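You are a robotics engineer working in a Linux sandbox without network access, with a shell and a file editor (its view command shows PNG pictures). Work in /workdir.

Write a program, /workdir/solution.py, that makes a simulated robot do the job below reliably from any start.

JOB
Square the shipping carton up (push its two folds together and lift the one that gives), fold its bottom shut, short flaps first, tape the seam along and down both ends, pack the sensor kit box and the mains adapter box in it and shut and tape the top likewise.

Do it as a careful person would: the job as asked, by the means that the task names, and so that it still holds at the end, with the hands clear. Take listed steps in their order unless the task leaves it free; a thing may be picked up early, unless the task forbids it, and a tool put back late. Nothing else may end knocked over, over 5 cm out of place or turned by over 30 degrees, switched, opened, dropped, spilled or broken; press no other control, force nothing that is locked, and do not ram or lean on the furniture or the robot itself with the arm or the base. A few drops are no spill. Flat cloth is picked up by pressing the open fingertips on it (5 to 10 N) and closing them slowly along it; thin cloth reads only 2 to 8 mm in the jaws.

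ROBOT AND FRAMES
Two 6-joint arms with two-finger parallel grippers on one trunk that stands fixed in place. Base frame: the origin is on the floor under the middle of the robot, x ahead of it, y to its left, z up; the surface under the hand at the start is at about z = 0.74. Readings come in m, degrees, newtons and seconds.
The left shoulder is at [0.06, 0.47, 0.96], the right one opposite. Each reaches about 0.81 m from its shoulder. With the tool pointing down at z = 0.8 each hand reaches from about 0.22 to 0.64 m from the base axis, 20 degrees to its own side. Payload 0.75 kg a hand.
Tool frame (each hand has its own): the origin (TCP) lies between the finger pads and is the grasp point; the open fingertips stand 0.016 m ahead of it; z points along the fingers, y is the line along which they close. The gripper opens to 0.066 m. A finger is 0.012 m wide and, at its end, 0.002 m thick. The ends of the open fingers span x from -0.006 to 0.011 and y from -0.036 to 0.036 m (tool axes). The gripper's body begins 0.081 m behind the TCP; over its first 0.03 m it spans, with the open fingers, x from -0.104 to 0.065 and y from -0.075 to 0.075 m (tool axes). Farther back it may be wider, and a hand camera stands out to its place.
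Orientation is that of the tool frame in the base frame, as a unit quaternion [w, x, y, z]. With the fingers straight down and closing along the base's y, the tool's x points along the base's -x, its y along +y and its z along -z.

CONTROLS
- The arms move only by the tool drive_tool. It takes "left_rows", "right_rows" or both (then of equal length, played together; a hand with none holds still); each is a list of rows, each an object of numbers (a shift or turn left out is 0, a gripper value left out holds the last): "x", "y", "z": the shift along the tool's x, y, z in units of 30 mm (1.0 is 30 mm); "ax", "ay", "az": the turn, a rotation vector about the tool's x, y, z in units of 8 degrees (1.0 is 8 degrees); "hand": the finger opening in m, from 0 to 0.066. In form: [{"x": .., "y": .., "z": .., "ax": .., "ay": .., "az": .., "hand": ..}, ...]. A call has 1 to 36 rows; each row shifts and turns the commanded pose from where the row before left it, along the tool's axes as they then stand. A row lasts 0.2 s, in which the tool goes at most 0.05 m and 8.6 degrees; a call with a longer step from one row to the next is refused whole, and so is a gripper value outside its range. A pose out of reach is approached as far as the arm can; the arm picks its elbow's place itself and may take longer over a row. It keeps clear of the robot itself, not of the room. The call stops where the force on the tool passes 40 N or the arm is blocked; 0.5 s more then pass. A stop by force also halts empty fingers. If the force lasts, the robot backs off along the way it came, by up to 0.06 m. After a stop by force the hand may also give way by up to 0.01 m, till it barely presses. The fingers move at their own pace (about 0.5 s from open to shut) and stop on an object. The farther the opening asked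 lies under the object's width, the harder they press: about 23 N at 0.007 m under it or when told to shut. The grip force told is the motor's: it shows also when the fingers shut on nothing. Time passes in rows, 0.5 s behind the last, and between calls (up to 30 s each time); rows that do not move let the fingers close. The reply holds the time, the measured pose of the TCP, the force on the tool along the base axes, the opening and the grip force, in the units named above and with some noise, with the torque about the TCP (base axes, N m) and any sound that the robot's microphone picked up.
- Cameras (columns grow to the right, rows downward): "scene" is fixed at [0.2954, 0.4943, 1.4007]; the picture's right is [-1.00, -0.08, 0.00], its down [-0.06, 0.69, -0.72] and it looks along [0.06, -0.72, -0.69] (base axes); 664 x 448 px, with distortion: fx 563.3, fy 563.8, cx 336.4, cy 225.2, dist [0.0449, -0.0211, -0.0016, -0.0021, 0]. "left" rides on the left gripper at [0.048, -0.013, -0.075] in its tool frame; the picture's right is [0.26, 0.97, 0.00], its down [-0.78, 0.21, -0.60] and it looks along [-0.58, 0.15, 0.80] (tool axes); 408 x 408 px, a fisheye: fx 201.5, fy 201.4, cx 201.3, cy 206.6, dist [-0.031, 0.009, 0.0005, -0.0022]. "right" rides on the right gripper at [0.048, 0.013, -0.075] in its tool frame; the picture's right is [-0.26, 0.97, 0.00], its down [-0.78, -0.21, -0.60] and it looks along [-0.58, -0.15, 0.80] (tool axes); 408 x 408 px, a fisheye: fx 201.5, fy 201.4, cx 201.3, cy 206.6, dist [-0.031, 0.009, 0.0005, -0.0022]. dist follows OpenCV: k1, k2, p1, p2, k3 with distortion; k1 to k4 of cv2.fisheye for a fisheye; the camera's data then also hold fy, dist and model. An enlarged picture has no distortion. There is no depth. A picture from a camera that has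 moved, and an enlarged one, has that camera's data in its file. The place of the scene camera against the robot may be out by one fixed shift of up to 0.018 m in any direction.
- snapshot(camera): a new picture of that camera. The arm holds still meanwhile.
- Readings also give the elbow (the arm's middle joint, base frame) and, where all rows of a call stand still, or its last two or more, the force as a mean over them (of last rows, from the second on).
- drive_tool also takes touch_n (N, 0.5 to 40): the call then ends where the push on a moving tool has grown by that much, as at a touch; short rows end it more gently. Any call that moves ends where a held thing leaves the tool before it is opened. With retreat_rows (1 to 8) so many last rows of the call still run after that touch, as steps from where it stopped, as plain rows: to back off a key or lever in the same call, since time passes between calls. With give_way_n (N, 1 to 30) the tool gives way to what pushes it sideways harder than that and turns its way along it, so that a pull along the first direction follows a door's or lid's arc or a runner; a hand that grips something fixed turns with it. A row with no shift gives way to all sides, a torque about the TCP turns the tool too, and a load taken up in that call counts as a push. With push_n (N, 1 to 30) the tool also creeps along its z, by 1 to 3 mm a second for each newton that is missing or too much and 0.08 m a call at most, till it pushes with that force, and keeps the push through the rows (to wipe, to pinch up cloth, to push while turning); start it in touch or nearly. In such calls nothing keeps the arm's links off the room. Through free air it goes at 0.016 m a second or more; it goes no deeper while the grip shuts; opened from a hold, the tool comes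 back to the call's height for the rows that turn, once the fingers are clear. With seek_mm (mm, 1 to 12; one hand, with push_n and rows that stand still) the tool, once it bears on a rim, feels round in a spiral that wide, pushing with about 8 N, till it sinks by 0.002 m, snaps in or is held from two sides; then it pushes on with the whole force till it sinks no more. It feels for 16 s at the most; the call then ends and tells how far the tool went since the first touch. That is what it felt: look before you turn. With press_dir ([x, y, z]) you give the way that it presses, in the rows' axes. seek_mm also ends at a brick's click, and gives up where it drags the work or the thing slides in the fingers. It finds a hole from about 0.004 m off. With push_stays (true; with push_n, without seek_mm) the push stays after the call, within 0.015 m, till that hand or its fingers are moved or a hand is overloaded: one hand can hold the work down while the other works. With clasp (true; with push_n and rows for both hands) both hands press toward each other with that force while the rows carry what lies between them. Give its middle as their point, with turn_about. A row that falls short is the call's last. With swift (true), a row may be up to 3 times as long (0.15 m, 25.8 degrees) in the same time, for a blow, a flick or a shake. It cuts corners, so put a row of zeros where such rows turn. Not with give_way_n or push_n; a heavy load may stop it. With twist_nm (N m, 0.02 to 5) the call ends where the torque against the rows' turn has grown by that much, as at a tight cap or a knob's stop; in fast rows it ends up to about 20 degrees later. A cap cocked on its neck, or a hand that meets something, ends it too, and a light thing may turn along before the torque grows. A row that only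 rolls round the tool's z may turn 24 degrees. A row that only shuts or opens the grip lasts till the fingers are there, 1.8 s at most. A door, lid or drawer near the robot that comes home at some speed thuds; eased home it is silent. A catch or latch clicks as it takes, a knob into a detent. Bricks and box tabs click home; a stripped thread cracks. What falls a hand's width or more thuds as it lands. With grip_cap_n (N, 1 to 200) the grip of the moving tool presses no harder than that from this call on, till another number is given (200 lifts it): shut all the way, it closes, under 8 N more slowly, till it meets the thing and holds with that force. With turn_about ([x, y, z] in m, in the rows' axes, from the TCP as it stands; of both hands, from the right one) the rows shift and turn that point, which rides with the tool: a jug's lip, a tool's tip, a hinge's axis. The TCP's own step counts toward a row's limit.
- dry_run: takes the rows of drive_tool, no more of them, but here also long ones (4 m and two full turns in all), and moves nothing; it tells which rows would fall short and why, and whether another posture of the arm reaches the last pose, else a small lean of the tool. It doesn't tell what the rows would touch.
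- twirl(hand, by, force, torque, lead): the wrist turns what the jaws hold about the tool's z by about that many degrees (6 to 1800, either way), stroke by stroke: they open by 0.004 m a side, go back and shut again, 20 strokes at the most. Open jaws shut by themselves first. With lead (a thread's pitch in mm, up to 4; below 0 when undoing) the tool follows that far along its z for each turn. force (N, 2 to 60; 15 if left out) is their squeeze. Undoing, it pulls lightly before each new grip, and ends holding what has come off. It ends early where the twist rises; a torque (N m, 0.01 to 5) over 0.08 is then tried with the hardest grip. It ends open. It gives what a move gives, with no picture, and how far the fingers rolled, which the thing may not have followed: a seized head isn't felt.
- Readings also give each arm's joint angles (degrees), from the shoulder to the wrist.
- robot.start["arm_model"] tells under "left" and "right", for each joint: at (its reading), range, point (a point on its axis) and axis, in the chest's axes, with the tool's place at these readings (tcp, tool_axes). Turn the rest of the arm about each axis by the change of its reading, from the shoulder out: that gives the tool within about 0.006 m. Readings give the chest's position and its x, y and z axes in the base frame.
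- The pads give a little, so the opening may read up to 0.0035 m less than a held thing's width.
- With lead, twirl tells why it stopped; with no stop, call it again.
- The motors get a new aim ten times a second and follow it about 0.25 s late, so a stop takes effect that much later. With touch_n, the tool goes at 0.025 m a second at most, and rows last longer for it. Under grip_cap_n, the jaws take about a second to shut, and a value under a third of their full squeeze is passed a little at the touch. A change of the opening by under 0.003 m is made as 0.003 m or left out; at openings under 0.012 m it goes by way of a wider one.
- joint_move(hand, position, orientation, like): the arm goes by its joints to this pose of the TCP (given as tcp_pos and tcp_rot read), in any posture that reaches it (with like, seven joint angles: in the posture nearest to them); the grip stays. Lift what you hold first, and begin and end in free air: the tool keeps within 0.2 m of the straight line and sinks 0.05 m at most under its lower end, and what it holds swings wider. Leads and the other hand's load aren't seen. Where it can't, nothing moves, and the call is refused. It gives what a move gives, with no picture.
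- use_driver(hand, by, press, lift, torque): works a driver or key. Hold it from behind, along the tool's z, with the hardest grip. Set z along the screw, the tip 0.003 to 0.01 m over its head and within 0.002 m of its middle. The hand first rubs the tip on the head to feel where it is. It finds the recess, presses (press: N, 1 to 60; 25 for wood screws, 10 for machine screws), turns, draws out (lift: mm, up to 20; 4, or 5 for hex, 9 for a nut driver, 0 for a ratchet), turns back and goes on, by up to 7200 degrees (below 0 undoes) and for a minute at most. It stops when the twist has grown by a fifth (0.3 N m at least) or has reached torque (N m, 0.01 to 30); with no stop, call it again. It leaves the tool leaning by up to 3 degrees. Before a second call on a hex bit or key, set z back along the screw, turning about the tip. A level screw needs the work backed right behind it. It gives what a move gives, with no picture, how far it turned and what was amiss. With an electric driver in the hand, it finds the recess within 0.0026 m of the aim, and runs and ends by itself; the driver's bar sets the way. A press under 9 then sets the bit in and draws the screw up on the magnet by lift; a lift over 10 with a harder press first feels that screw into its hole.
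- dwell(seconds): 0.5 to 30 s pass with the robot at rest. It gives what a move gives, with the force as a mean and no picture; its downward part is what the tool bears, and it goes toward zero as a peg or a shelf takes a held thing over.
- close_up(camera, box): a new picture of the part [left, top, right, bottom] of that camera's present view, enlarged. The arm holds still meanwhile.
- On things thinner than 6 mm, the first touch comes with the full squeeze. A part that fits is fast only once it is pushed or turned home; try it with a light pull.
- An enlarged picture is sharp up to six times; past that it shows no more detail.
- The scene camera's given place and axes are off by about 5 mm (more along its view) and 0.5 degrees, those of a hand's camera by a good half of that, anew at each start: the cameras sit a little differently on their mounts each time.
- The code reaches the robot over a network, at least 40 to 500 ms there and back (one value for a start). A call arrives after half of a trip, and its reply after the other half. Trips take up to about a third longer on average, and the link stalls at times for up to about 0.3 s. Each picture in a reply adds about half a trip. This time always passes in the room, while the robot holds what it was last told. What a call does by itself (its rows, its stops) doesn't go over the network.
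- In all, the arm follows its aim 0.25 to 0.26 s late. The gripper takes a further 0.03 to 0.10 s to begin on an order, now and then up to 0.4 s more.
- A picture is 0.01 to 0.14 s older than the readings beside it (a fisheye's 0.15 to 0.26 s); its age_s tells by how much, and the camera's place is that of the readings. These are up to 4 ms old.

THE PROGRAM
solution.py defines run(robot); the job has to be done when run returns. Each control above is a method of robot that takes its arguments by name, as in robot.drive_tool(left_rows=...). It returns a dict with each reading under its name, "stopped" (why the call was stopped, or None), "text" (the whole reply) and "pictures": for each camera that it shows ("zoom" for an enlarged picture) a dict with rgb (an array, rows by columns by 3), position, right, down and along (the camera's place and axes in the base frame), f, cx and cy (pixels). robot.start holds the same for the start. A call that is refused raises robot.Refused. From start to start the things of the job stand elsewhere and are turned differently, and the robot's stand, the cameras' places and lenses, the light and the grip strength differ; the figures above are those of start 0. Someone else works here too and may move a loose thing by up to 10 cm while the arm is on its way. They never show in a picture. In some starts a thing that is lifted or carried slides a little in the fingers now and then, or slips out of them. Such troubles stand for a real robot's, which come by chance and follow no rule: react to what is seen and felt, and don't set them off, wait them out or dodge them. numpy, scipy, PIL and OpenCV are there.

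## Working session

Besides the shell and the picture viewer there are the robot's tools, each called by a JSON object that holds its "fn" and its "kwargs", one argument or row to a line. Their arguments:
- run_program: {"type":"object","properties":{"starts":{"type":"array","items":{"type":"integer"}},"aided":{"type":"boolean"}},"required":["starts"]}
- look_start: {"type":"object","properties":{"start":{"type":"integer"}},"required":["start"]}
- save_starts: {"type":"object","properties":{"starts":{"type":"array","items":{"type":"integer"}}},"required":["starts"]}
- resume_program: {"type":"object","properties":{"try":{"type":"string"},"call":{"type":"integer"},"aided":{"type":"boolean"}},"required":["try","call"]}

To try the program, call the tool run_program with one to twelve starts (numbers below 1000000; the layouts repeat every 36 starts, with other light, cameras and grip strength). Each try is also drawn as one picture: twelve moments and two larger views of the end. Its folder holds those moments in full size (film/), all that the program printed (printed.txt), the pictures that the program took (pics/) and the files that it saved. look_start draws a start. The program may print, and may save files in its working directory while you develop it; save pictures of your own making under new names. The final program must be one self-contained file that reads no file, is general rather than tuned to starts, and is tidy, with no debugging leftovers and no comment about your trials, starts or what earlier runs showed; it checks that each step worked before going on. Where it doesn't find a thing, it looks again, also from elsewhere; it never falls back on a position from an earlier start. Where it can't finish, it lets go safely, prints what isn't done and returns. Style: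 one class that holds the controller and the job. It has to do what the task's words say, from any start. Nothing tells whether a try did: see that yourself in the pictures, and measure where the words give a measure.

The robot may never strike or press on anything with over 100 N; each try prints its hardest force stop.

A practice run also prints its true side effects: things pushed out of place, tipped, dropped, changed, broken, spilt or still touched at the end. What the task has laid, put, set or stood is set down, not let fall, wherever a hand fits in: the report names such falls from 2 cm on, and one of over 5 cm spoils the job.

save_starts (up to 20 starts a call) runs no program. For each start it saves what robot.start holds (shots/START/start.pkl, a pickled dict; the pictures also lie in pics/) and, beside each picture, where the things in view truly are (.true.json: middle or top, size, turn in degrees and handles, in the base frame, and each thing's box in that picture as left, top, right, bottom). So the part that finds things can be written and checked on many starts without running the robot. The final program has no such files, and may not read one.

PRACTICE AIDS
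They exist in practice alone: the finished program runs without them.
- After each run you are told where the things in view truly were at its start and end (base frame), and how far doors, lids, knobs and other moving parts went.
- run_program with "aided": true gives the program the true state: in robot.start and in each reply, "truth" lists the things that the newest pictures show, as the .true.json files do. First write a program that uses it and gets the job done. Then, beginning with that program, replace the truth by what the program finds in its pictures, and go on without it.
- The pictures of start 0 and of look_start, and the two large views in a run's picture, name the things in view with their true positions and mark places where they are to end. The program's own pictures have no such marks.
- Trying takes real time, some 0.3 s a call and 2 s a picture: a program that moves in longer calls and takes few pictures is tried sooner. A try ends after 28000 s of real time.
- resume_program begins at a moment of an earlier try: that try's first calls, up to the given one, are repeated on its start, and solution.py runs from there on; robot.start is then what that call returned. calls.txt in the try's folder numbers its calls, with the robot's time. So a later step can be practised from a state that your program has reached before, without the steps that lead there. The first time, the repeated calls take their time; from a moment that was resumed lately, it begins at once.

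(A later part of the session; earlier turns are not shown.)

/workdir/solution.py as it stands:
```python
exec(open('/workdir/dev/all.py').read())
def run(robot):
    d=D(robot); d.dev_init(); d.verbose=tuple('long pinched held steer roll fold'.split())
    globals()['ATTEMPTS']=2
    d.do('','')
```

```bash
cd /workdir && for s in 4 24; do echo "--- $s"; sed -n '/MARK stood/,$p' runs/106_start$s/log.txt | cut -c1-200 | sed 's/ the readings are.*//; s/tilt=90 *//' | head -24; done; for s in 8 13 16 18 28; do echo "--- $s"; grep -v recheck runs/106_start$s/log.txt | cut -c1-130 | tail -22; done
```

```text
--- 4
== MARK stood call 129 t=256.1 real=526
[141] fold 0 wall 79 l4 r0 f0 b0 c=[ 0.386 -0.003  0.866] yaw=97 l dp=[-0.  2. -1.] F=[-4.  4. -1.] w=0.0655 r dp=[ 3. -1.  3.] F=[-2. -2.  1.] w=0.0
[143] fold end wall 87 l125 r0 f-1 b0 c=[ 0.39  -0.008  0.867] yaw=96 l dp=[4. 1. 1.] F=[ 2. -2.  8.] w=0.0659 r dp=[ 7. -4.  2.] F=[ 1. -2.  1.] w=0.0
[146] pinched wall 75 l172 r0 f-1 b0 c=[ 0.408 -0.002  0.867] yaw=109 l dp=[ 1.  2. -1.] F=[ 2. -2. -0.] w=0.0066 r dp=[ 4. -1.  2.] F=[-0. -1. -1.] w=0.0
[155] fold 0 wall 75 l172 r0 f-1 b0 c=[ 0.408 -0.001  0.867] yaw=109 l dp=[ 0.  2. -1.] F=[ 1. -1. -0.] w=0.0066 r dp=[-1. -0. -0.] F=[-4. -5. -2.] w=0.0659
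[157] fold end wall 71 l172 r59 f-1 b-28 c=[0.42  0.006 0.866] yaw=113 l dp=[ 6.  8. -2.] F=[ 4. -0. -1.] w=0.0066 r dp=[15.  5. 43.] F=[-3. -7. 30.] w=0.0659
[160] pinched wall 75 l172 r57 f-1 b-20 c=[0.414 0.002 0.866] yaw=111 l dp=[ 3.  5. -1.] F=[ 1. -2.  0.] w=0.0066 r dp=[ 6. 14. 39.] F=[ 0.  2. 21.] w=0.0051
[166] inv true 414 21 109 10 166 30 -1 -12 | guess -32 -22 -15 | fit 2 5 -1 -0 -162 -36 0 -3 [12.    0.56]
== MARK short call 166 t=310.4 real=611
Could not fold its bottom shut: a short flap stands out.
   at call 166 310.4 ['shut_bottom', 'require']
[170] inv true 414 21 109 10 166 30 -1 -12 | guess 2 5 -1 | fit 0 6 0 -0 -170 -32 0 -3 [0.6 0.6]
[184] inv true 391 -7 91 3 110 30 -1 -12 | guess -1 7 -1 | fit 0 6 -0 -0 -115 -33 4 -2 [0.62 0.35]
[196] fold 0 wall 87 l110 r30 f-1 b-12 c=[ 0.391 -0.006  0.866] yaw=92 l dp=[-3.  2. -3.] F=[-5.  4. -0.] w=0.0659 r dp=[ 1. -1.  0.] F=[-3. -3. -0.] w=0.0
[198] fold end wall 87 l127 r30 f-1 b-12 c=[ 0.392 -0.001  0.866] yaw=93 l dp=[-4.  1. -6.] F=[-0. -0.  3.] w=0.0659 r dp=[-2.  3. -0.] F=[-2. -1.  1.] w=0.0
[201] pinched wall 77 l172 r30 f-1 b-12 c=[ 0.412 -0.003  0.867] yaw=103 l dp=[-2.  3. -5.] F=[ 2. -2.  1.] w=0.007 r dp=[ 1.  0. -0.] F=[-2. -1.  1.] w=0.0
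[208] fold 0 wall 77 l172 r30 f-1 b-12 c=[ 0.412 -0.003  0.867] yaw=104 l dp=[-2.  3. -4.] F=[ 2. -2.  0.] w=0.007 r dp=[-1. -1. -2.] F=[-5. -3. -1.] w=0.0659
[210] fold end wall 72 l172 r63 f-1 b-31 c=[0.425 0.004 0.866] yaw=109 l dp=[ 2.  8. -6.] F=[ 6. -2.  0.] w=0.007 r dp=[16.  4. 41.] F=[-1. -6. 32.] w=0.0655
[213] pinched wall 77 l172 r62 f-1 b-22 c=[ 0.418 -0.001  0.866] yaw=106 l dp=[-1.  6. -5.] F=[ 1. -1.  0.] w=0.007 r dp=[ 4. 17. 39.] F=[ 1.  4. 22.] w=0.0047
[219] inv true 420 15 104 9 165 34 -1 -14 | guess -29 -16 -13 | fit 2 5 0 -1 -64 65 0 -3 [12.    0.63]
== MARK short call 219 t=395.1 real=719
[233] inv true 391 -8 91 2 108 34 -1 -14 | guess -1 8 -1 | fit 1 7 -0 0 -1 67 4 -2 [0.63 0.37]
[246] fold 0 wall 89 l105 r34 f-1 b2 c=[ 0.38  -0.008  0.866] yaw=88 l dp=[-8. -7.  1.] F=[-5.  3.  1.] w=0.0659 r dp=[ 6. -5.  0.] F=[14.  5. 12.] w=0.0
  !![247] stopped in row 14 (right hand): the force on the tool passed its limit at 40 N (the readings are from after the stop); the commanded pose is now the measured one
--- 24
== MARK stood call 185 t=364.9 real=754
[196] fold 0 wall 85 l2 r-0 f0 b0 c=[0.39  0.001 0.866] yaw=91 l dp=[-1.  0. -0.] F=[-4.  5. -1.] w=0.066 r dp=[-0.  2.  1.] F=[-3. -3.  1.] w=0.0
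[198] fold end wall 87 l126 r-0 f-2 b0 c=[ 0.394 -0.002  0.866] yaw=90 l dp=[1. 1. 1.] F=[ 1. -1.  6.] w=0.066 r dp=[0. 1. 0.] F=[-2. -2.  1.] w=0.0
[201] pinched wall 78 l172 r-0 f-1 b0 c=[0.414 0.002 0.867] yaw=103 l dp=[-1.  1.  1.] F=[ 0. -2.  0.] w=0.0065 r dp=[0. 3. 0.] F=[-2. -2. -0.] w=0.0
[208] fold 0 wall 78 l172 r-0 f-1 b0 c=[0.414 0.003 0.867] yaw=103 l dp=[-1.  2.  1.] F=[ 2. -2. -0.] w=0.0065 r dp=[ 0. -2. -0.] F=[-3. -4. -1.] w=0.0656
[210] fold end wall 70 l172 r18 f-1 b-4 c=[0.433 0.019 0.866] yaw=109 l dp=[ 8. 14. -0.] F=[ 0.  8. -0.] w=0.0065 r dp=[ 23. -13.  22.] F=[ 0. -9. 24.] w=0.0643
[213] pinched wall 72 l172 r12 f-1 b-1 c=[0.424 0.012 0.866] yaw=107 l dp=[2. 7. 0.] F=[-2.  4. -1.] w=0.0065 r dp=[ 7. -4. 12.] F=[ 1. -2.  7.] w=0.0048
[219] inv true 428 36 106 17 172 6 -1 -1 | guess -43 -38 -16 | fit -5 -3 1 -1 -171 -1 2 -4 [64.    0.63]
== MARK short call 219 t=414.0 real=825
Could not fold its bottom shut: a short flap stands out.
   at call 219 414.0 ['shut_bottom', 'require']
[223] inv true 428 36 106 17 172 6 -1 -1 | guess -5 -3 1 | fit -7 0 0 1 -173 -2 1 -5 [0.63 0.63]
[239] inv true 396 0 98 17 172 6 -1 -1 | guess -6 0 -8 | fit -3 -5 0 -2 -168 2 1 -2 [0.59 0.26]
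[251] fold 0 wall 72 l172 r6 f-1 b-1 c=[0.397 0.003 0.866] yaw=98 l dp=[-1.  2. -0.] F=[-3.  4. -0.] w=0.066 r dp=[ 1. -1.  2.] F=[-4. -2.  1.] w=0.0
[253] fold end wall 72 l172 r6 f-1 b-1 c=[0.401 0.009 0.866] yaw=101 l dp=[-1.  2. -6.] F=[ 1. -1.  0.] w=0.066 r dp=[-1.  4.  2.] F=[-3. -2.  1.] w=0.0
[256] pinched wall 74 l172 r6 f-1 b-1 c=[0.424 0.003 0.866] yaw=114 l dp=[ 1. -0. -4.] F=[ 4. -6. -0.] w=0.0071 r dp=[-1.  4.  2.] F=[-3. -0.  1.] w=0.0
[263] fold 0 wall 74 l172 r6 f-1 b-1 c=[0.424 0.004 0.867] yaw=114 l dp=[ 1.  1. -4.] F=[ 3. -4.  1.] w=0.0071 r dp=[ 1. -1.  1.] F=[-4. -5. -0.] w=0.066
[265] fold end wall 70 l172 r20 f-1 b-4 c=[0.436 0.018 0.866] yaw=117 l dp=[ 8. 12. -4.] F=[ 3.  0. -1.] w=0.0071 r dp=[ 23. -14.  22.] F=[ 2. -7. 22.] w=0.0646
[268] pinched wall 72 l172 r12 f-1 b-2 c=[0.429 0.013 0.867] yaw=116 l dp=[ 4.  7. -4.] F=[ 1. -0. -0.] w=0.0071 r dp=[ 9. -2. 13.] F=[ 1. -2.  5.] w=0.0048
[274] inv true 428 40 115 18 172 7 -1 -2 | guess -35 -44 -18 | fit -6 -4 1 -1 -170 2 2 -3 [64.    0.62]
== MARK short call 274 t=504.5 real=929
Could not fold its bottom shut: a short flap stands out.
   at call 274 504.5 ['shut_bottom', 'require']
[278] inv true 428 40 115 18 172 7 -1 -2 | guess -6 -4 1 | fit -5 -1 0 1 -173 -2 1 -4 [0.63 0.63]
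--- 8
== MARK survey call 22 t=38.5 real=97
   mains  err [-4.  4.] 0.2
== MARK parkA call 40 t=77.7 real=168
   sensor err [-3.  5.] -0.3
== MARK parkK call 59 t=112.1 real=228
   goal [ 0.39  -0.06   0.747] -90
   flat c err [-3.  2.] -0.1 [ 0.3021 -0.1331] -87
   flat c err [-4.  2.] 0.2 [ 0.3336 -0.1003] -102
   flat c err [-3.  2.] -0.0 [ 0.348  -0.0945] -105
Could not square the carton up: can't find the flat carton.
   goal [ 0.39  -0.06   0.747] -90
Could not square the carton up: can't find the flat carton.
GAVE UP popped
--- 13
   flat c err [3. 8.] 0.8 [ 0.3452 -0.0516] -105
  !![142] right hand out of reach, approached as far as the arm can: row 2 (row 2: the arm would meet the robot's body; short by 0
Could not square the carton up: the flat carton doesn't slide into place.
   at call 146 280.4 ['square_up', 'line_up_pack']
   goal [ 0.365 -0.045  0.747] -97
  !![150] right hand out of reach, approached as far as the arm can: row 1 (row 1: the arm can't take that pose from this posture;
   flat c err [3. 8.] 0.8 [ 0.3446 -0.0518] -105
   flat c err [3. 7.] 0.9 [ 0.348  -0.0535] -106
  !![169] right hand out of reach, approached as far as the arm can: row 3 (row 3: the arm would meet the robot's body; short by 0
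   flat c err [4. 8.] 0.8 [ 0.3482 -0.0525] -106
  !![181] right hand out of reach, approached as far as the arm can: row 2 (row 2: the arm would meet the robot's body; short by 0
   flat c err [3. 7.] 0.9 [ 0.3472 -0.0532] -106
  !![193] right hand out of reach, approached as far as the arm can: row 2 (row 2: the arm would meet the robot's body; short by 0
   flat c err [3. 7.] 0.7 [ 0.3481 -0.053 ] -106
  !![207] right hand out of reach, approached as far as the arm can: row 3 (row 3: the arm would meet the robot's body; short by 0
   flat c err [3. 7.] 0.7 [ 0.3474 -0.0534] -106
  !![219] right hand out of reach, approached as far as the arm can: row 2 (row 2: the arm would meet the robot's body; short by 0
   flat c err [4. 7.] 0.9 [ 0.3487 -0.0528] -106
  !![231] right hand out of reach, approached as far as the arm can: row 3 (row 3: the arm would meet the robot's body; short by 0
Could not square the carton up: the flat carton doesn't slide into place.
   at call 235 444.0 ['square_up', 'line_up_pack']
GAVE UP popped
--- 16
== MARK survey call 22 t=35.8 real=100
Could not set the mains adapter box aside: no hand can reach.
   at call 22 35.8 ['park', 'draw_nearer', 'come_to', 'approach']
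Could not set the mains adapter box aside: no hand can reach.
   at call 22 35.8 ['park', 'draw_nearer', 'come_to', 'approach']
GAVE UP parkA
--- 18
== MARK survey call 22 t=34.2 real=97
   mains  err [-3. 11.] 0.7
   mains  err [-3. 10.] 0.1
== MARK parkA call 51 t=85.3 real=191
   sensor err [-4. 13.] 0.8
  !![66] left hand out of reach, approached as far as the arm can: row 1 (row 1: the arm would meet the other arm; short by 0.003 
   sensor err [-0. 10.] 0.5
  !![71] left hand out of reach, approached as far as the arm can: row 3 (row 3: the arm would meet the other arm; short by 0.01 m
Could not set the sensor kit box aside: the grip on the sensor kit box missed.
   at call 78 119.8 ['park', 'pick']
  !![81] left hand out of reach, approached as far as the arm can: row 1 (row 1: the arm would meet the other arm; short by 0.006 
   sensor err [-2. 12.] 0.7
Could not set the sensor kit box aside: no clear way for the left arm.
   at call 101 146.6 ['park', 'put_on_deck', 'approach', 'swing', 'route']
GAVE UP parkK
--- 28
== MARK parkK call 54 t=104.7 real=263
   goal [ 0.365 -0.045  0.747] -90
   flat c err [-0.  3.] 0.5 [ 0.4251 -0.0372] -90
   flat c err [-1.  3.] -0.1 [ 0.4054 -0.0329] -77
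   flat c err [-1.  3.] -0.1 [ 0.4016 -0.0457] -75
   flat c err [-2.  3.] 0.0 [ 0.3972 -0.0507] -76
   flat c err [-0.  2.] -0.2 [ 0.3962 -0.0526] -77
   flat c err [-2.  3.] -0.3 [ 0.392  -0.0531] -78
   flat c err [-3.  4.] -0.4 [ 0.3886 -0.0525] -80
Could not square the carton up: the flat carton doesn't slide into place.
   at call 134 262.7 ['square_up', 'line_up_pack']
   goal [ 0.365 -0.045  0.747] -97
   flat c err [-3.  2.] -0.3 [ 0.3875 -0.0546] -81
   flat c err [-4.  4.] -0.4 [ 0.3893 -0.0585] -88
   flat c err [-4.  4.] -0.1 [ 0.3885 -0.0586] -89
   flat c err [-3.  3.] -0.4 [ 0.3861 -0.0587] -90
   flat c err [-3.  4.] -0.2 [ 0.3843 -0.0574] -91
   flat c err [-4.  3.] 0.1 [ 0.3827 -0.0571] -91
   flat c err [-3.  3.] -0.1 [ 0.3829 -0.0571] -91
Could not square the carton up: the flat carton doesn't slide into place.
   at call 213 413.0 ['square_up', 'line_up_pack']
GAVE UP popped
```

```bash
cd /workdir && wc -l src/*.py dev/*.py && cat go.sh && cat src/a_geom.py
```

```text
   164 src/a_geom.py
   260 src/b_see.py
   332 src/c_arm.py
   192 src/d_sight.py
   558 src/e_job.py
   323 src/f_tape.py
    42 dev/aid.py
    18 dev/all.py
     2 dev/fake.py
    84 dev/harness.py
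    16 dev/layouts.py
   236 dev/lib.py
    47 dev/offline.py
    26 dev/vis.py
  2300 total
#!/bin/bash
# go.sh SRC FIRST UPTO [verbose] [pre python] [post python]
cat > /workdir/solution.py <<F
exec(open('/workdir/dev/all.py').read())
def run(robot):
    d=D(robot); d.dev_init(${1:+'$1'}); d.verbose=tuple('$4'.split())
    $5
    d.do('$2','$3')
    $6
F
mkdir -p /workdir/hist; cat /workdir/src/*.py > /workdir/hist/$(date +%d%H%M%S).py
from contextlib import suppress
from functools import partial
from itertools import cycle, product

import numpy as np
import cv2
from scipy.linalg import block_diag
from scipy.spatial.transform import Rotation

X, Y, Z = np.eye(3)
HANDS = ("left", "right")
SIDE = {"left": 1, "right": -1}
ATTEMPTS = 5

# The arm: link lengths (m), joint ranges (degrees) and the fingertips' lead over the TCP.
ELBOW = np.array([0.0596, 0.0, 0.3])
FOREARM, HAND, TIP = 0.3, 0.1998, 0.016
JOINTS = [0, 1, 3, 4, 5, 6]
LOW = np.array([-175.0, -104, 2, -175, -105, -175]) + 2
HIGH = np.array([175.0, 70, 178, 175, 126, 175]) - 2
STIFFNESS = np.array([45.0, 230, 200, 60, 45, 10.5])
LAG = np.array([0.2, 0.55, 0.42, 0.1, 0.2, 0.3])
SAG = np.array([0.0, 0.35, 0.3, 0.3, 0.0, -0.3])
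TABLE, DECK = 0.74, 0.833

# The carton's frame: x along the seam to the robot's left, y across it to the near side, origin amid the walls.
LONG, WIDE, LOW_HINGE, HIGH_HINGE, FLAP, SKIN = 0.107, 0.0765, 0.0465, 0.0505, 0.075, 0.002
FLAPS = {"left": X, "right": -X, "near": Y, "far": -Y}
MIDDLE_HEIGHT = {"lying": TABLE + WIDE + SKIN, "inverted": TABLE + HIGH_HINGE + FLAP, "upright": TABLE + HIGH_HINGE + SKIN}
KIT, ADAPTER, GUN, PACK = "sensor kit box", "mains adapter box", "tape gun", "flat carton"
BOXES = {ADAPTER: np.array([0.082, 0.05, 0.04]), KIT: np.array([0.11, 0.054, 0.04])}
BOX_BALLS = np.array([(along, 0, 0, 0.032) for along in (-0.03, 0, 0.03)])

# The tape gun's frame: origin amid its handle, x towards the roller, z along the roller's axle.
TAIL, GRASP, ROLL, ROLLER = np.array([(-0.042, 0, 0), (0.038, 0, -0.003), (0.1255, 0.027, 0), (0.23, -0.033, 0)])
NOSE = np.array([0.244, 0, -0.028])
GUN_BALLS = np.array([(-0.045, 0, 0, 0.022), (-0.005, 0, 0, 0.022), (*ROLL, 0.062),
                      (0.19, -0.02, 0, 0.033), (0.226, -0.028, 0, 0.028)])


class Trouble(Exception):
    """A step that could not be done."""


def require(condition, trouble):
    if not condition:
        raise Trouble(trouble)


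def vec(*values):
    return np.array(values, float)


def unit(v):
    return np.asarray(v, float) / np.linalg.norm(v)


def wrap(degrees, period=360):
    return (degrees + period / 2) % period - period / 2


def turn(axis, degrees):
    """Rotation matrices about base axis 0, 1 or 2, for one angle or an array of them."""
    a = np.radians(degrees)
    R = np.zeros(np.shape(a) + (3, 3))
    i, j = (axis + 1) % 3, (axis + 2) % 3
    R[..., axis, axis] = 1
    R[..., i, i] = R[..., j, j] = np.cos(a)
    R[..., j, i] = np.sin(a)
    R[..., i, j] = -np.sin(a)
    return R


def rotvec(R):
    return Rotation.from_matrix(R).as_rotvec()


def rotation(v):
    return Rotation.from_rotvec(v).as_matrix()


def heading(degrees):
    return turn(2, degrees)[:, 0]


def bearing(v):
    return float(np.degrees(np.arctan2(v[1], v[0])))


def aim(yaw, pitch, roll=0):
    """Tool axes: pointing along `yaw`, `pitch` below the level; at roll 0 the camera bracket is on top."""
    return turn(2, yaw) @ turn(1, 90 + pitch) @ turn(2, roll)


def tips_at(point, R):
    """The tool pose that puts the fingertips at a point."""
    return np.asarray(point, float) - TIP * R[:, 2], R


def blend(a, b, t):
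    return a[0] + (b[0] - a[0]) * t, rotation(rotvec(b[1] @ a[1].T) * t) @ a[1]


def block(centre, size, R=np.eye(3)):
    """A cuboid to keep clear of."""
    return np.asarray(centre, float), np.asarray(size, float) / 2, R


def gap_to(solid, points):
    centre, half, R = solid
    d = np.abs((points - centre) @ R) - half
    return np.linalg.norm(np.maximum(d, 0), axis=-1) + np.minimum(d.max(axis=-1), 0)


def steps(a, b, shift, degrees, whole=True):
    """How many steps of at most this shift and turn lead from one pose to another."""
    angle = np.degrees(np.arccos(np.clip((np.sum(a[1] * b[1]) - 1) / 2, -1, 1)))
    count = max(np.linalg.norm(b[0] - a[0]) / shift, angle / degrees)
    return max(1, int(np.ceil(count))) if whole else count


def between(poses):
    """The poses with others filled in between them."""
    filled = [poses[0]]
    for a, b in zip(poses, poses[1:]):
        parts = steps(a, b, 0.04, 12)
        filled += [blend(a, b, (k + 1) / parts) for k in range(parts)]
    return filled


def least(choices):
    """The lowest score among some hands' chosen ways."""
    return min(choice[3] for choice in choices)


def flap_frame(name, angle):
    """In the carton's frame: the middle of an upper flap's hinge, and its axes along, away from and off the hinge."""
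    out, a = FLAPS[name], np.radians(angle)
    hinge = out * (LONG, WIDE, 0) + Z * (LOW_HINGE if out[0] else HIGH_HINGE)
    return hinge, np.column_stack([np.cross(Z, out), Z * np.cos(a) - out * np.sin(a), out * np.cos(a) + Z * np.sin(a)])


GUN_TOOL = aim(0, 51, 180)
# How the gun can lie: its axes at yaw 0, and its handle's height over the table.
LIES = {"face up": (np.eye(3), 0.029), "face down": (turn(0, 180), 0.029),
        "on its roll": (turn(1, -21) @ turn(0, -90), 0.033), "on its roller": (turn(1, -7) @ turn(0, 90), 0.018)}
# Opening the flat carton: the angle of its short walls, and the push along them (N).
OPENING = [(11, 6), (11, 9), (11, 12), (25, 11), (40, 9), (55, 7), (72, 6), (92, 6), (108, 6), (124, 5), (108, 5), (92, 4)]
SHORT_FOLD = (0, 25, 50, 75, 100, 122)
# How a box goes in: its middle along the seam and over the table, and how far the hand leans to the left.
SET_DOWN = {ADAPTER: [(-0.03, 0.22, 18), (-0.035, 0.08, 18), (-0.052, 0.045, 18)],
            KIT: [(-0.015, 0.22, 14), (0, 0.13, 5), (0.015, 0.08, 0), (0.015, 0.047, 0), (0, 0.044, 0), (0, 0.028, 0)]}
# The roller's way: its axle along the seam and up, the gun's lean ahead, and the push along the seam and up (N).
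TAPE_START = [(-0.16, 0.003, -20, 0, 0), (-0.135, 0.003, -20, 0, 0), (-0.1213, 0.003, -20, 2.5, 0), (-0.1213, 0.025, -20, 2.5, 1.5)]
TAPE_ON = [(-0.1213, 0.05, -20, 2.5, 1.5), (-0.1213, 0.069, -20, 0.5, 1.5), (-0.105, 0.07, -15, 1, 0),
           (-0.095, 0.0648, -10, 1, -5), (-0.06, 0.0648, 0, 1, -6), (-0.02, 0.0648, 15, 1, -6)]
TAPE_OFF = [(0.01, 0.0648, 19, 1, -6), (0.04, 0.0648, 23, 0.5, -5.5), (0.07, 0.0648, 28, 0.5, -5), (0.097, 0.0648, 38, 0, -4),
            (0.111, 0.065, 46, 0, -2), (0.1218, 0.056, 53, -1, -0.5), (0.1213, 0.049, 58, -4.5, 0), (0.1213, 0.038, 62, -4.5, 0)]
TAPE_END = [(0.1213, 0.028, 62, -4.5, 0), (0.1213, 0.019, 62, -4.5, 0)]
TAPE_CUT = [(0.1213, 0.012, 62, -4.5, 0), (0.1213, 0.013, 52, -4, 0), (0.1213, 0.014, 44, -4, 0), (0.1213, 0.014, 37, -3, 0)]
TAPE_CLEAR = [(0.155, 0.019, 38, 0, 0), (0.15, 0.09, 25, 0, 0), (-0.08, 0.11, 0, 0, 0)]
# Where else to look for the carton: changes of its x, y and yaw, the least first.
NEARBY = sorted(product((0, 0.045, -0.045, 0.09, -0.09), (0, 0.045, -0.045, 0.09, -0.09), (0, 22, -22)),
                key=lambda move: np.hypot(*move[:2]) + 0.002 * abs(move[2]))
```

```bash
cd /workdir && cat src/c_arm.py
```

```text
class Arms:
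    def __init__(self, robot):
        self.robot = robot
        self.state = robot.start
        self.shoulder = {h: vec(0.06, 0.47 * SIDE[h], 0.96) for h in HANDS}
        self.offset = {h: np.zeros(6) for h in HANDS}
        self.command = {h: self.reading(h)[1] for h in HANDS}
        self.in_step = {h: False for h in HANDS}
        self.target = {h: self.joints(h) for h in HANDS}
        self.bias = {h: np.zeros(6) for h in HANDS}
        self.trend = {h: np.zeros(6) for h in HANDS}
        self.push = {h: np.zeros(3) for h in HANDS}
        self.working_point = {h: TIP * Z for h in HANDS}
        self.solids = {"deck": block((-0.13, 0, DECK - 0.2), (0.6, 1.6, 0.4))}
        self.held = {}
        self.bumps = {h: [] for h in HANDS}
        self.heard = ""
        self.random = np.random.default_rng(0)

    # ---- readings

    def call(self, name, **arguments):
        reply = getattr(self.robot, name)(**arguments)
        if "left_tcp_pos" in reply:
            self.state = reply
        self.heard += reply["text"].partition("heard:")[2].partition("\n")[0]
        for h in HANDS if reply.get("stopped") else ():
            self.command[h], self.target[h] = self.reading(h)[1], self.joints(h)
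            self.bias[h], self.push[h], self.in_step[h] = np.zeros(6), np.zeros(3), False
        return reply

    def reading(self, hand):
        """The joint angles and the tool's pose as the motors tell them."""
        w, x, y, z = self.state[hand + "_tcp_rot"]
        pose = vec(*self.state[hand + "_tcp_pos"]), Rotation.from_quat([x, y, z, w]).as_matrix()
        return vec(*self.state[hand + "_joint angles"])[JOINTS], pose

    def corrected(self, hand, q, pose):
        """The tool's true pose at a reading, by the joint offsets that the calibration has found."""
        (p0, R0), (p1, R1) = self.forward(hand, q), self.forward(hand, q + self.offset[hand])
        return pose[0] + p1 - p0, R1 @ R0.T @ pose[1]

    def pose(self, hand):
        return self.corrected(hand, *self.reading(hand))

    def tips(self, hand):
        p, R = self.pose(hand)
        return p + TIP * R[:, 2]

    def joints(self, hand):
        return self.reading(hand)[0] + self.offset[hand]

    def opening(self, hand):
        return self.state[hand + "_grip_width"]

    def has_lost(self, hand):
        return hand in self.held and self.opening(hand) < self.held[hand]["width"] - 0.006

    def goal(self, hand):
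        return self.forward(hand, self.target[hand])

    # ---- kinematics

    def links(self, hand, q):
        """Elbow, wrist, TCP, tool axes and joint axes for one set of joint angles or an array of them."""
        q = np.asarray(q, float)
        s = -SIDE[hand]
        R1 = turn(2, s * q[..., 0])
        R2 = R1 @ turn(1, q[..., 1])
        R3 = R2 @ turn(1, q[..., 2])
        R4 = R3 @ turn(2, s * q[..., 3])
        R = R4 @ turn(1, q[..., 4]) @ turn(2, s * q[..., 5])
        elbow = self.shoulder[hand] + R2 @ ELBOW
        wrist = elbow + FOREARM * R3[..., 2]
        axes = [s * R1[..., 2], R1[..., 1], R1[..., 1], s * R3[..., 2], R4[..., 1], s * R[..., 2]]
        return elbow, wrist, wrist + HAND * R[..., 2], R, axes

    def forward(self, hand, q):
        return self.links(hand, q)[2:4]

    def levers(self, hand, q, point):
        """For each joint, its axis and how far it shifts a point of the tool per radian."""
        elbow, wrist, tcp, R, axes = self.links(hand, q)
        pivots = np.array([self.shoulder[hand]] * 2 + [elbow] + [wrist] * 3)
        return np.array(axes), np.cross(axes, tcp + R @ point - pivots)

    def yielding(self, hand, q, force):
        """How far the soft joints give (degrees) when the hand's working point presses with a force."""
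        return np.degrees(self.levers(hand, q, self.working_point[hand])[1] @ force / STIFFNESS)

    def spare(self, hand, q):
        """How many degrees joint angles keep from the joints' limits and from a straight wrist or elbow."""
        q = q - self.offset[hand]
        return min((q - LOW).min(), (HIGH - q).min(), np.abs(q[..., 4]).min() - 8, (q[..., 2].min() - 21) / 2.5)

    def inverse(self, hand, pose, bend):
        """Joint angles for a pose with the wrist bent to the side `bend` (+1 or -1); None if out of reach."""
        p, R = pose
        s = -SIDE[hand]
        w = p - HAND * R[:, 2] - self.shoulder[hand]
        upper, lean = np.linalg.norm(ELBOW), np.arctan2(ELBOW[0], ELBOW[2])
        c = (w @ w - upper ** 2 - FOREARM ** 2) / (2 * upper * FOREARM)
        if abs(c) > 0.99:
            return None
        e = np.arccos(c)
        q2 = np.arctan2(np.hypot(w[0], w[1]), w[2]) - np.arctan2(FOREARM * np.sin(e), upper + FOREARM * c) - lean
        M = (turn(2, bearing(w)) @ turn(1, np.degrees(q2 + e + lean))).T @ R
        q = np.degrees([s * np.arctan2(w[1], w[0]), q2, e + lean,
                        s * np.arctan2(bend * M[1, 2], bend * M[0, 2]),
                        bend * np.arccos(np.clip(M[2, 2], -1, 1)),
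                        s * np.arctan2(bend * M[2, 1], -bend * M[2, 0])])
        return q if self.spare(hand, q) >= 0 else None

    def follow(self, hand, poses, bend):
        """Joint angles along a row of close poses; None if the wrist would jump or a pose is out of reach."""
        path = []
        for pose in poses:
            q = self.inverse(hand, pose, bend)
            if q is None or (path and np.abs(q - path[-1]).max() > 60):
                return None
            path.append(q)

    # ---- keeping clear

    def spheres(self, hand, q, width=None, loaded=True):
        """Balls that cover the hand, its load and the arm: centres (..., n, 3) and radii."""
        y = (self.opening(hand) if width is None else width) / 2
        fingers = [(0, s * (y + out), z, r) for s in (-1, 1)
                   for out, z, r in ((0.001, 0.009, 0.007), (0.004, -0.008, 0.011), (0.008, -0.03, 0.017),
                                     (0.012, -0.058, 0.024))]
        body = [(0, -0.056, -0.092, 0.021), (0, 0.056, -0.092, 0.021), (0, 0, -0.1, 0.035),
                (0.047, -0.013 * SIDE[hand], -0.088, 0.02), (-0.08, 0, -0.1, 0.028), (-0.05, 0, -0.125, 0.028),
                (0, 0, -0.15, 0.035)]
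        local = np.vstack([fingers, body, *([self.held[hand]["balls"]] if loaded and hand in self.held else [])])
        elbow, wrist, tcp, R, _ = self.links(hand, q)
        tool = tcp[..., None, :] + np.einsum("...ij,nj->...ni", R, local[:, :3])
        arm = [wrist + (elbow - wrist) * t for t in np.linspace(0, 1, 6)]
        arm += [elbow + (self.shoulder[hand] - elbow) * t for t in (0.25, 0.5, 0.75, 1)]
        return np.concatenate([tool, np.stack(arm, -2)], -2), np.r_[local[:, 3], [0.038] * 6, [0.05] * 4]

    def clearance(self, hand, q, ignore=(), width=None):
        """The least distance of the arm at each set of joint angles from the known things and from the robot."""
        points, radii = self.spheres(hand, q, width, "load" not in ignore)
        low = slice(8 * ("table" in ignore), -2)
        gaps = [(points[..., low, 2] - TABLE - radii[low]).min(-1)]
        gaps += [(gap_to(solid, points) - radii).min(-1) for name, solid in self.solids.items() if name not in ignore]
        pairs = [(points[..., 8:-10, :], radii[8:-10], points[..., -8:, :], radii[-8:] - 0.02)]
        if "mate" not in ignore:
            mate = HANDS[hand == "left"]
            pairs.append((points, radii, *self.spheres(mate, self.target[mate])))
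        for a, ra, b, rb in pairs:
            apart = np.linalg.norm(a[..., :, None, :] - b[..., None, :, :], axis=-1) - ra[:, None] - rb
            gaps.append(apart.min((-1, -2)))
        return np.min(gaps, axis=0)

    def choose(self, options, ignore=(), width=None, bends=(1, -1)):
        """Of (hand, poses, merit) options, the one that its arm goes through most freely: hand, poses, bend, score."""
        best = None, None, None, 0
        for hand, way, merit in sorted(options, key=lambda option: -option[2]):
            for bend in bends if 12 * merit > best[3] else ():
                path = self.follow(hand, between(way), bend)
                if path is not None:
                    gap = self.clearance(hand, path, ["mate", *ignore], width).min()
                    detour = np.abs(path[0] - self.target[hand]).max() / (600 if hand in self.held else 4000)
                    bumps = sum(np.abs(path - q).max(1).min() < 12 for q in self.bumps[hand])
                    score = min(self.spare(hand, path) + 2, 1000 * gap, 12) * merit * (1 - detour) * 0.3 ** bumps
                    if score > best[3]:
                        best = hand, way, bend, score
        return best

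    def route(self, hand, end):
        """Corners in joint space from where the arm is to `end`, clear of everything known."""
        start = self.target[hand]
        weight = vec(1.0, 1.0, 0.8, 0.4, 0.5, 0.25)
        ends = self.clearance(hand, np.array([start, end]))

        def free(a, b):
            q = np.linspace(a, b, int(np.abs((b - a) * weight).max() / 1.5) + 2)
            need = 0.04
            for at, gap in zip((start, end), ends):
                need = np.minimum(need, gap - 0.002 + 0.001 * np.linalg.norm((q - at) * weight, axis=1))
            return np.all(self.clearance(hand, q) >= need)

        line = [blend(self.forward(hand, start), self.forward(hand, end), t) for t in np.linspace(0, 1, 17)]
        arcs = (self.follow(hand, [(p + Z * lift * np.sin(np.pi * k / 16), R) for k, (p, R) in enumerate(line)], np.sign(end[4]))
                for lift in (0, 0.03, 0.06, 0.1, 0.14) if hand in self.held and start[4] * end[4] > 0)
        for corners in (*arcs, [start, end]):
            if corners is not None and all(map(free, corners, corners[1:])):
                return corners
        trees = [[(start, None)], [(end, None)]]
        for attempt in range(1500):
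            mine, theirs = trees[attempt % 2], trees[1 - attempt % 2]
            base = mine[self.random.integers(len(mine))][0]
            q = base + self.random.normal(0, 12, 6) / weight + vec(0, -6, -3, 0, 0, 0)
            q = np.clip(q, np.maximum(LOW, vec(-40, -70, 20, -175, -105, -175)), HIGH)
            near = min(mine, key=lambda node: np.linalg.norm((node[0] - q) * weight))
            if not free(near[0], q):
                continue
            mine.append((q, near))
            near = min(theirs, key=lambda node: np.linalg.norm((node[0] - q) * weight))
            if free(q, near[0]):
                halves = []
                for node in (mine[-1], near)[::1 - 2 * (attempt % 2)]:
                    halves.append([])
                    while node:
                        halves[-1].append(node[0])
                        node = node[1]
                corners = halves[0][::-1] + halves[1]
                for _ in range(40):
                    i = self.random.integers(1, len(corners) - 1) if len(corners) > 2 else 0
                    for share in (1, 0.5, 0.2) if i else ():
                        q = corners[i] + share * ((corners[i - 1] + corners[i + 1]) / 2 - corners[i])
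                        if free(corners[i - 1], q) and free(q, corners[i + 1]):
                            corners[i:i + 1] = [] if share == 1 else [q]
                            break
                return corners
        raise Trouble(f"no clear way for the {hand} arm")

    # ---- moving

    def play(self, paths, grip=None, push=None, **options):
        """Run joint paths of equal length. `push` gives the force that a hand is to press with at each point."""
        count = len(next(iter(paths.values())))
        poses = {}
        for h, path in paths.items():
            aims = []
            for q, force in zip(path, np.broadcast_to((push or {}).get(h, self.push[h]), (count, 3))):
                self.trend[h] = np.clip(self.trend[h] + (q - self.target[h]) / 0.15, -1, 1)
                self.target[h], self.push[h] = q, force
                aims.append(q - self.offset[h] + self.bias[h] + LAG * self.trend[h] - SAG + self.yielding(h, q, force))
            poses[h] = [self.command[h]] + list(zip(*self.forward(h, np.clip(aims, LOW - 1.5, HIGH + 1.5))))
        rows = {h: [] for h in paths}
        for i in range(count):
            parts = max(steps(poses[h][i], poses[h][i + 1], 0.048, 8.4) for h in paths)
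            for h in paths:
                for k in range(parts):
                    (p0, R0), (p, R) = (blend(poses[h][i], poses[h][i + 1], t / parts) for t in (k, k + 1))
                    step = np.r_[R0.T @ (p - p0) / 0.03, np.degrees(rotvec(R0.T @ R)) / 8]
                    rows[h].append(dict(zip(("x", "y", "z", "ax", "ay", "az"), step.tolist())))
        for h in paths:
            self.command[h] = poses[h][-1]
            if grip and h in grip:
                rows[h][0]["hand"] = float(grip[h])
        for first in range(0, len(rows[h]), 36):
            reply = self.call("drive_tool", **{h + "_rows": rows[h][first:first + 36] for h in rows}, **options)
            if reply["stopped"]:
                for h in paths:
                    self.bumps[h].append(self.target[h])
                raise Trouble(reply["stopped"].partition(" (the")[0])
            for h in paths:
                self.in_step[h] &= "out of reach" not in reply["text"]
                if self.has_lost(h):
                    raise Trouble(f"the {self.held[h]['name']} has slipped out")

    def go(self, pace=0.025, grip=None, push=None, **ways):
        """Move each named hand in straight lines through a pose or a list of poses, `pace` m a row.

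        `push` gives the force that a hand is to press with at its pose, or one for each of its poses."""
        ways = {h: [self.goal(h)] + ([way] if isinstance(way, tuple) else list(way)) for h, way in ways.items()}
        pushes = {h: [self.push[h], *np.broadcast_to((push or {}).get(h, self.push[h]), (len(way) - 1, 3))]
                  for h, way in ways.items()}
        poses, forces = {h: [] for h in ways}, {h: [] for h in ways}
        for i in range(max(map(len, ways.values())) - 1):
            legs = {h: np.minimum((i, i + 1), len(way) - 1) for h, way in ways.items()}
            parts = max(steps(ways[h][a], ways[h][b], pace, min(7, 400 * pace)) for h, (a, b) in legs.items())
            for h, (a, b) in legs.items():
                poses[h] += [blend(ways[h][a], ways[h][b], (k + 1) / parts) for k in range(parts)]
                forces[h] += list(np.linspace(pushes[h][a], pushes[h][b], parts + 1)[1:])
        paths = {h: self.follow(h, poses[h], np.sign(self.target[h][4])) for h in ways}
        require(all(path is not None for path in paths.values()), "a move lies out of reach")
        self.play(paths, grip, forces)

    def shift(self, pace=0.025, grip=None, **moves):
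        """Move hands by vectors, ending any push."""
        self.go(pace, grip, {h: np.zeros(3) for h in moves},
                **{h: (self.goal(h)[0] + move, self.goal(h)[1]) for h, move in moves.items()})

    def approach(self, *choices, grip=None, exactly=True):
        """Take hands through free air to the first poses of their chosen ways, and give the ways by hand."""
        for hand, way, bend, _ in choices:
            if hand is None:
                raise Trouble("no hand can reach")
            self.swing(hand, self.inverse(hand, way[0], bend), grip)
        if exactly:
            self.settle(*(choice[0] for choice in choices))
        return {choice[0]: choice[1] for choice in choices}

    def swing(self, hand, end, grip=None):
        corners, path = self.route(hand, end), []
        for a, b in zip(corners, corners[1:]):
            fine = list(zip(*self.forward(hand, np.linspace(a, b, 21))))
            parts = max(20 * max(steps(p, q, 0.04, 7.5, whole=False) for p, q in zip(fine, fine[1:])),
                        np.abs(b - a).max() / 8)
            path += list(np.linspace(a, b, int(parts * (1.3 if hand in self.held else 1)) + 2)[1:])
        self.bias[hand] = np.zeros(6)
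        self.play({hand: path}, None if grip is None else {hand: grip}, {hand: np.zeros(3)})
        if not self.in_step[hand] or np.linalg.norm(self.pose(hand)[0] - self.goal(hand)[0]) > 0.015:
            p, R = self.command[hand]
            x, y, z, w = Rotation.from_matrix(R).as_quat().tolist()
            with suppress(self.robot.Refused):
                self.call("joint_move", hand=hand, position=p.tolist(), orientation=[w, x, y, z],
                          like=list(self.state[hand + "_joint angles"]))
                self.in_step[hand] = True

    def settle(self, *hands, within=0.002):
        """Take out what the soft joints lag behind their aim, in free air."""
        for _ in range(4):
            off = [h for h in hands if np.linalg.norm(self.pose(h)[0] - self.goal(h)[0]) > within]
            if not off:
                break
            for h in off:
                short = self.target[h] - self.joints(h)
                self.bias[h] = np.clip(self.bias[h] + 0.7 * short, -2, 2)
                self.trend[h] = np.clip(self.trend[h] + short / 0.2, -1, 1)
            self.play({h: [self.target[h]] * 2 for h in off})

    def grip(self, **widths):
        self.call("drive_tool", **{h + "_rows": [{"hand": float(w)}] for h, w in widths.items()})

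    def release(self, hand, width=0.066):
        self.grip(**{hand: width})
        self.held.pop(hand, None)
        self.working_point[hand] = TIP * Z

    def back_off(self):
        """Draw both hands back and up from whatever they touch, as far as they can go."""
        for h in HANDS:
            if self.tips(h)[2] < TABLE + 0.22:
                for move in (-0.03 * self.goal(h)[1][:, 2], 0.03 * Z, 0.03 * Z):
                    with suppress(Trouble):
                        self.shift(0.012, **{h: move})
```

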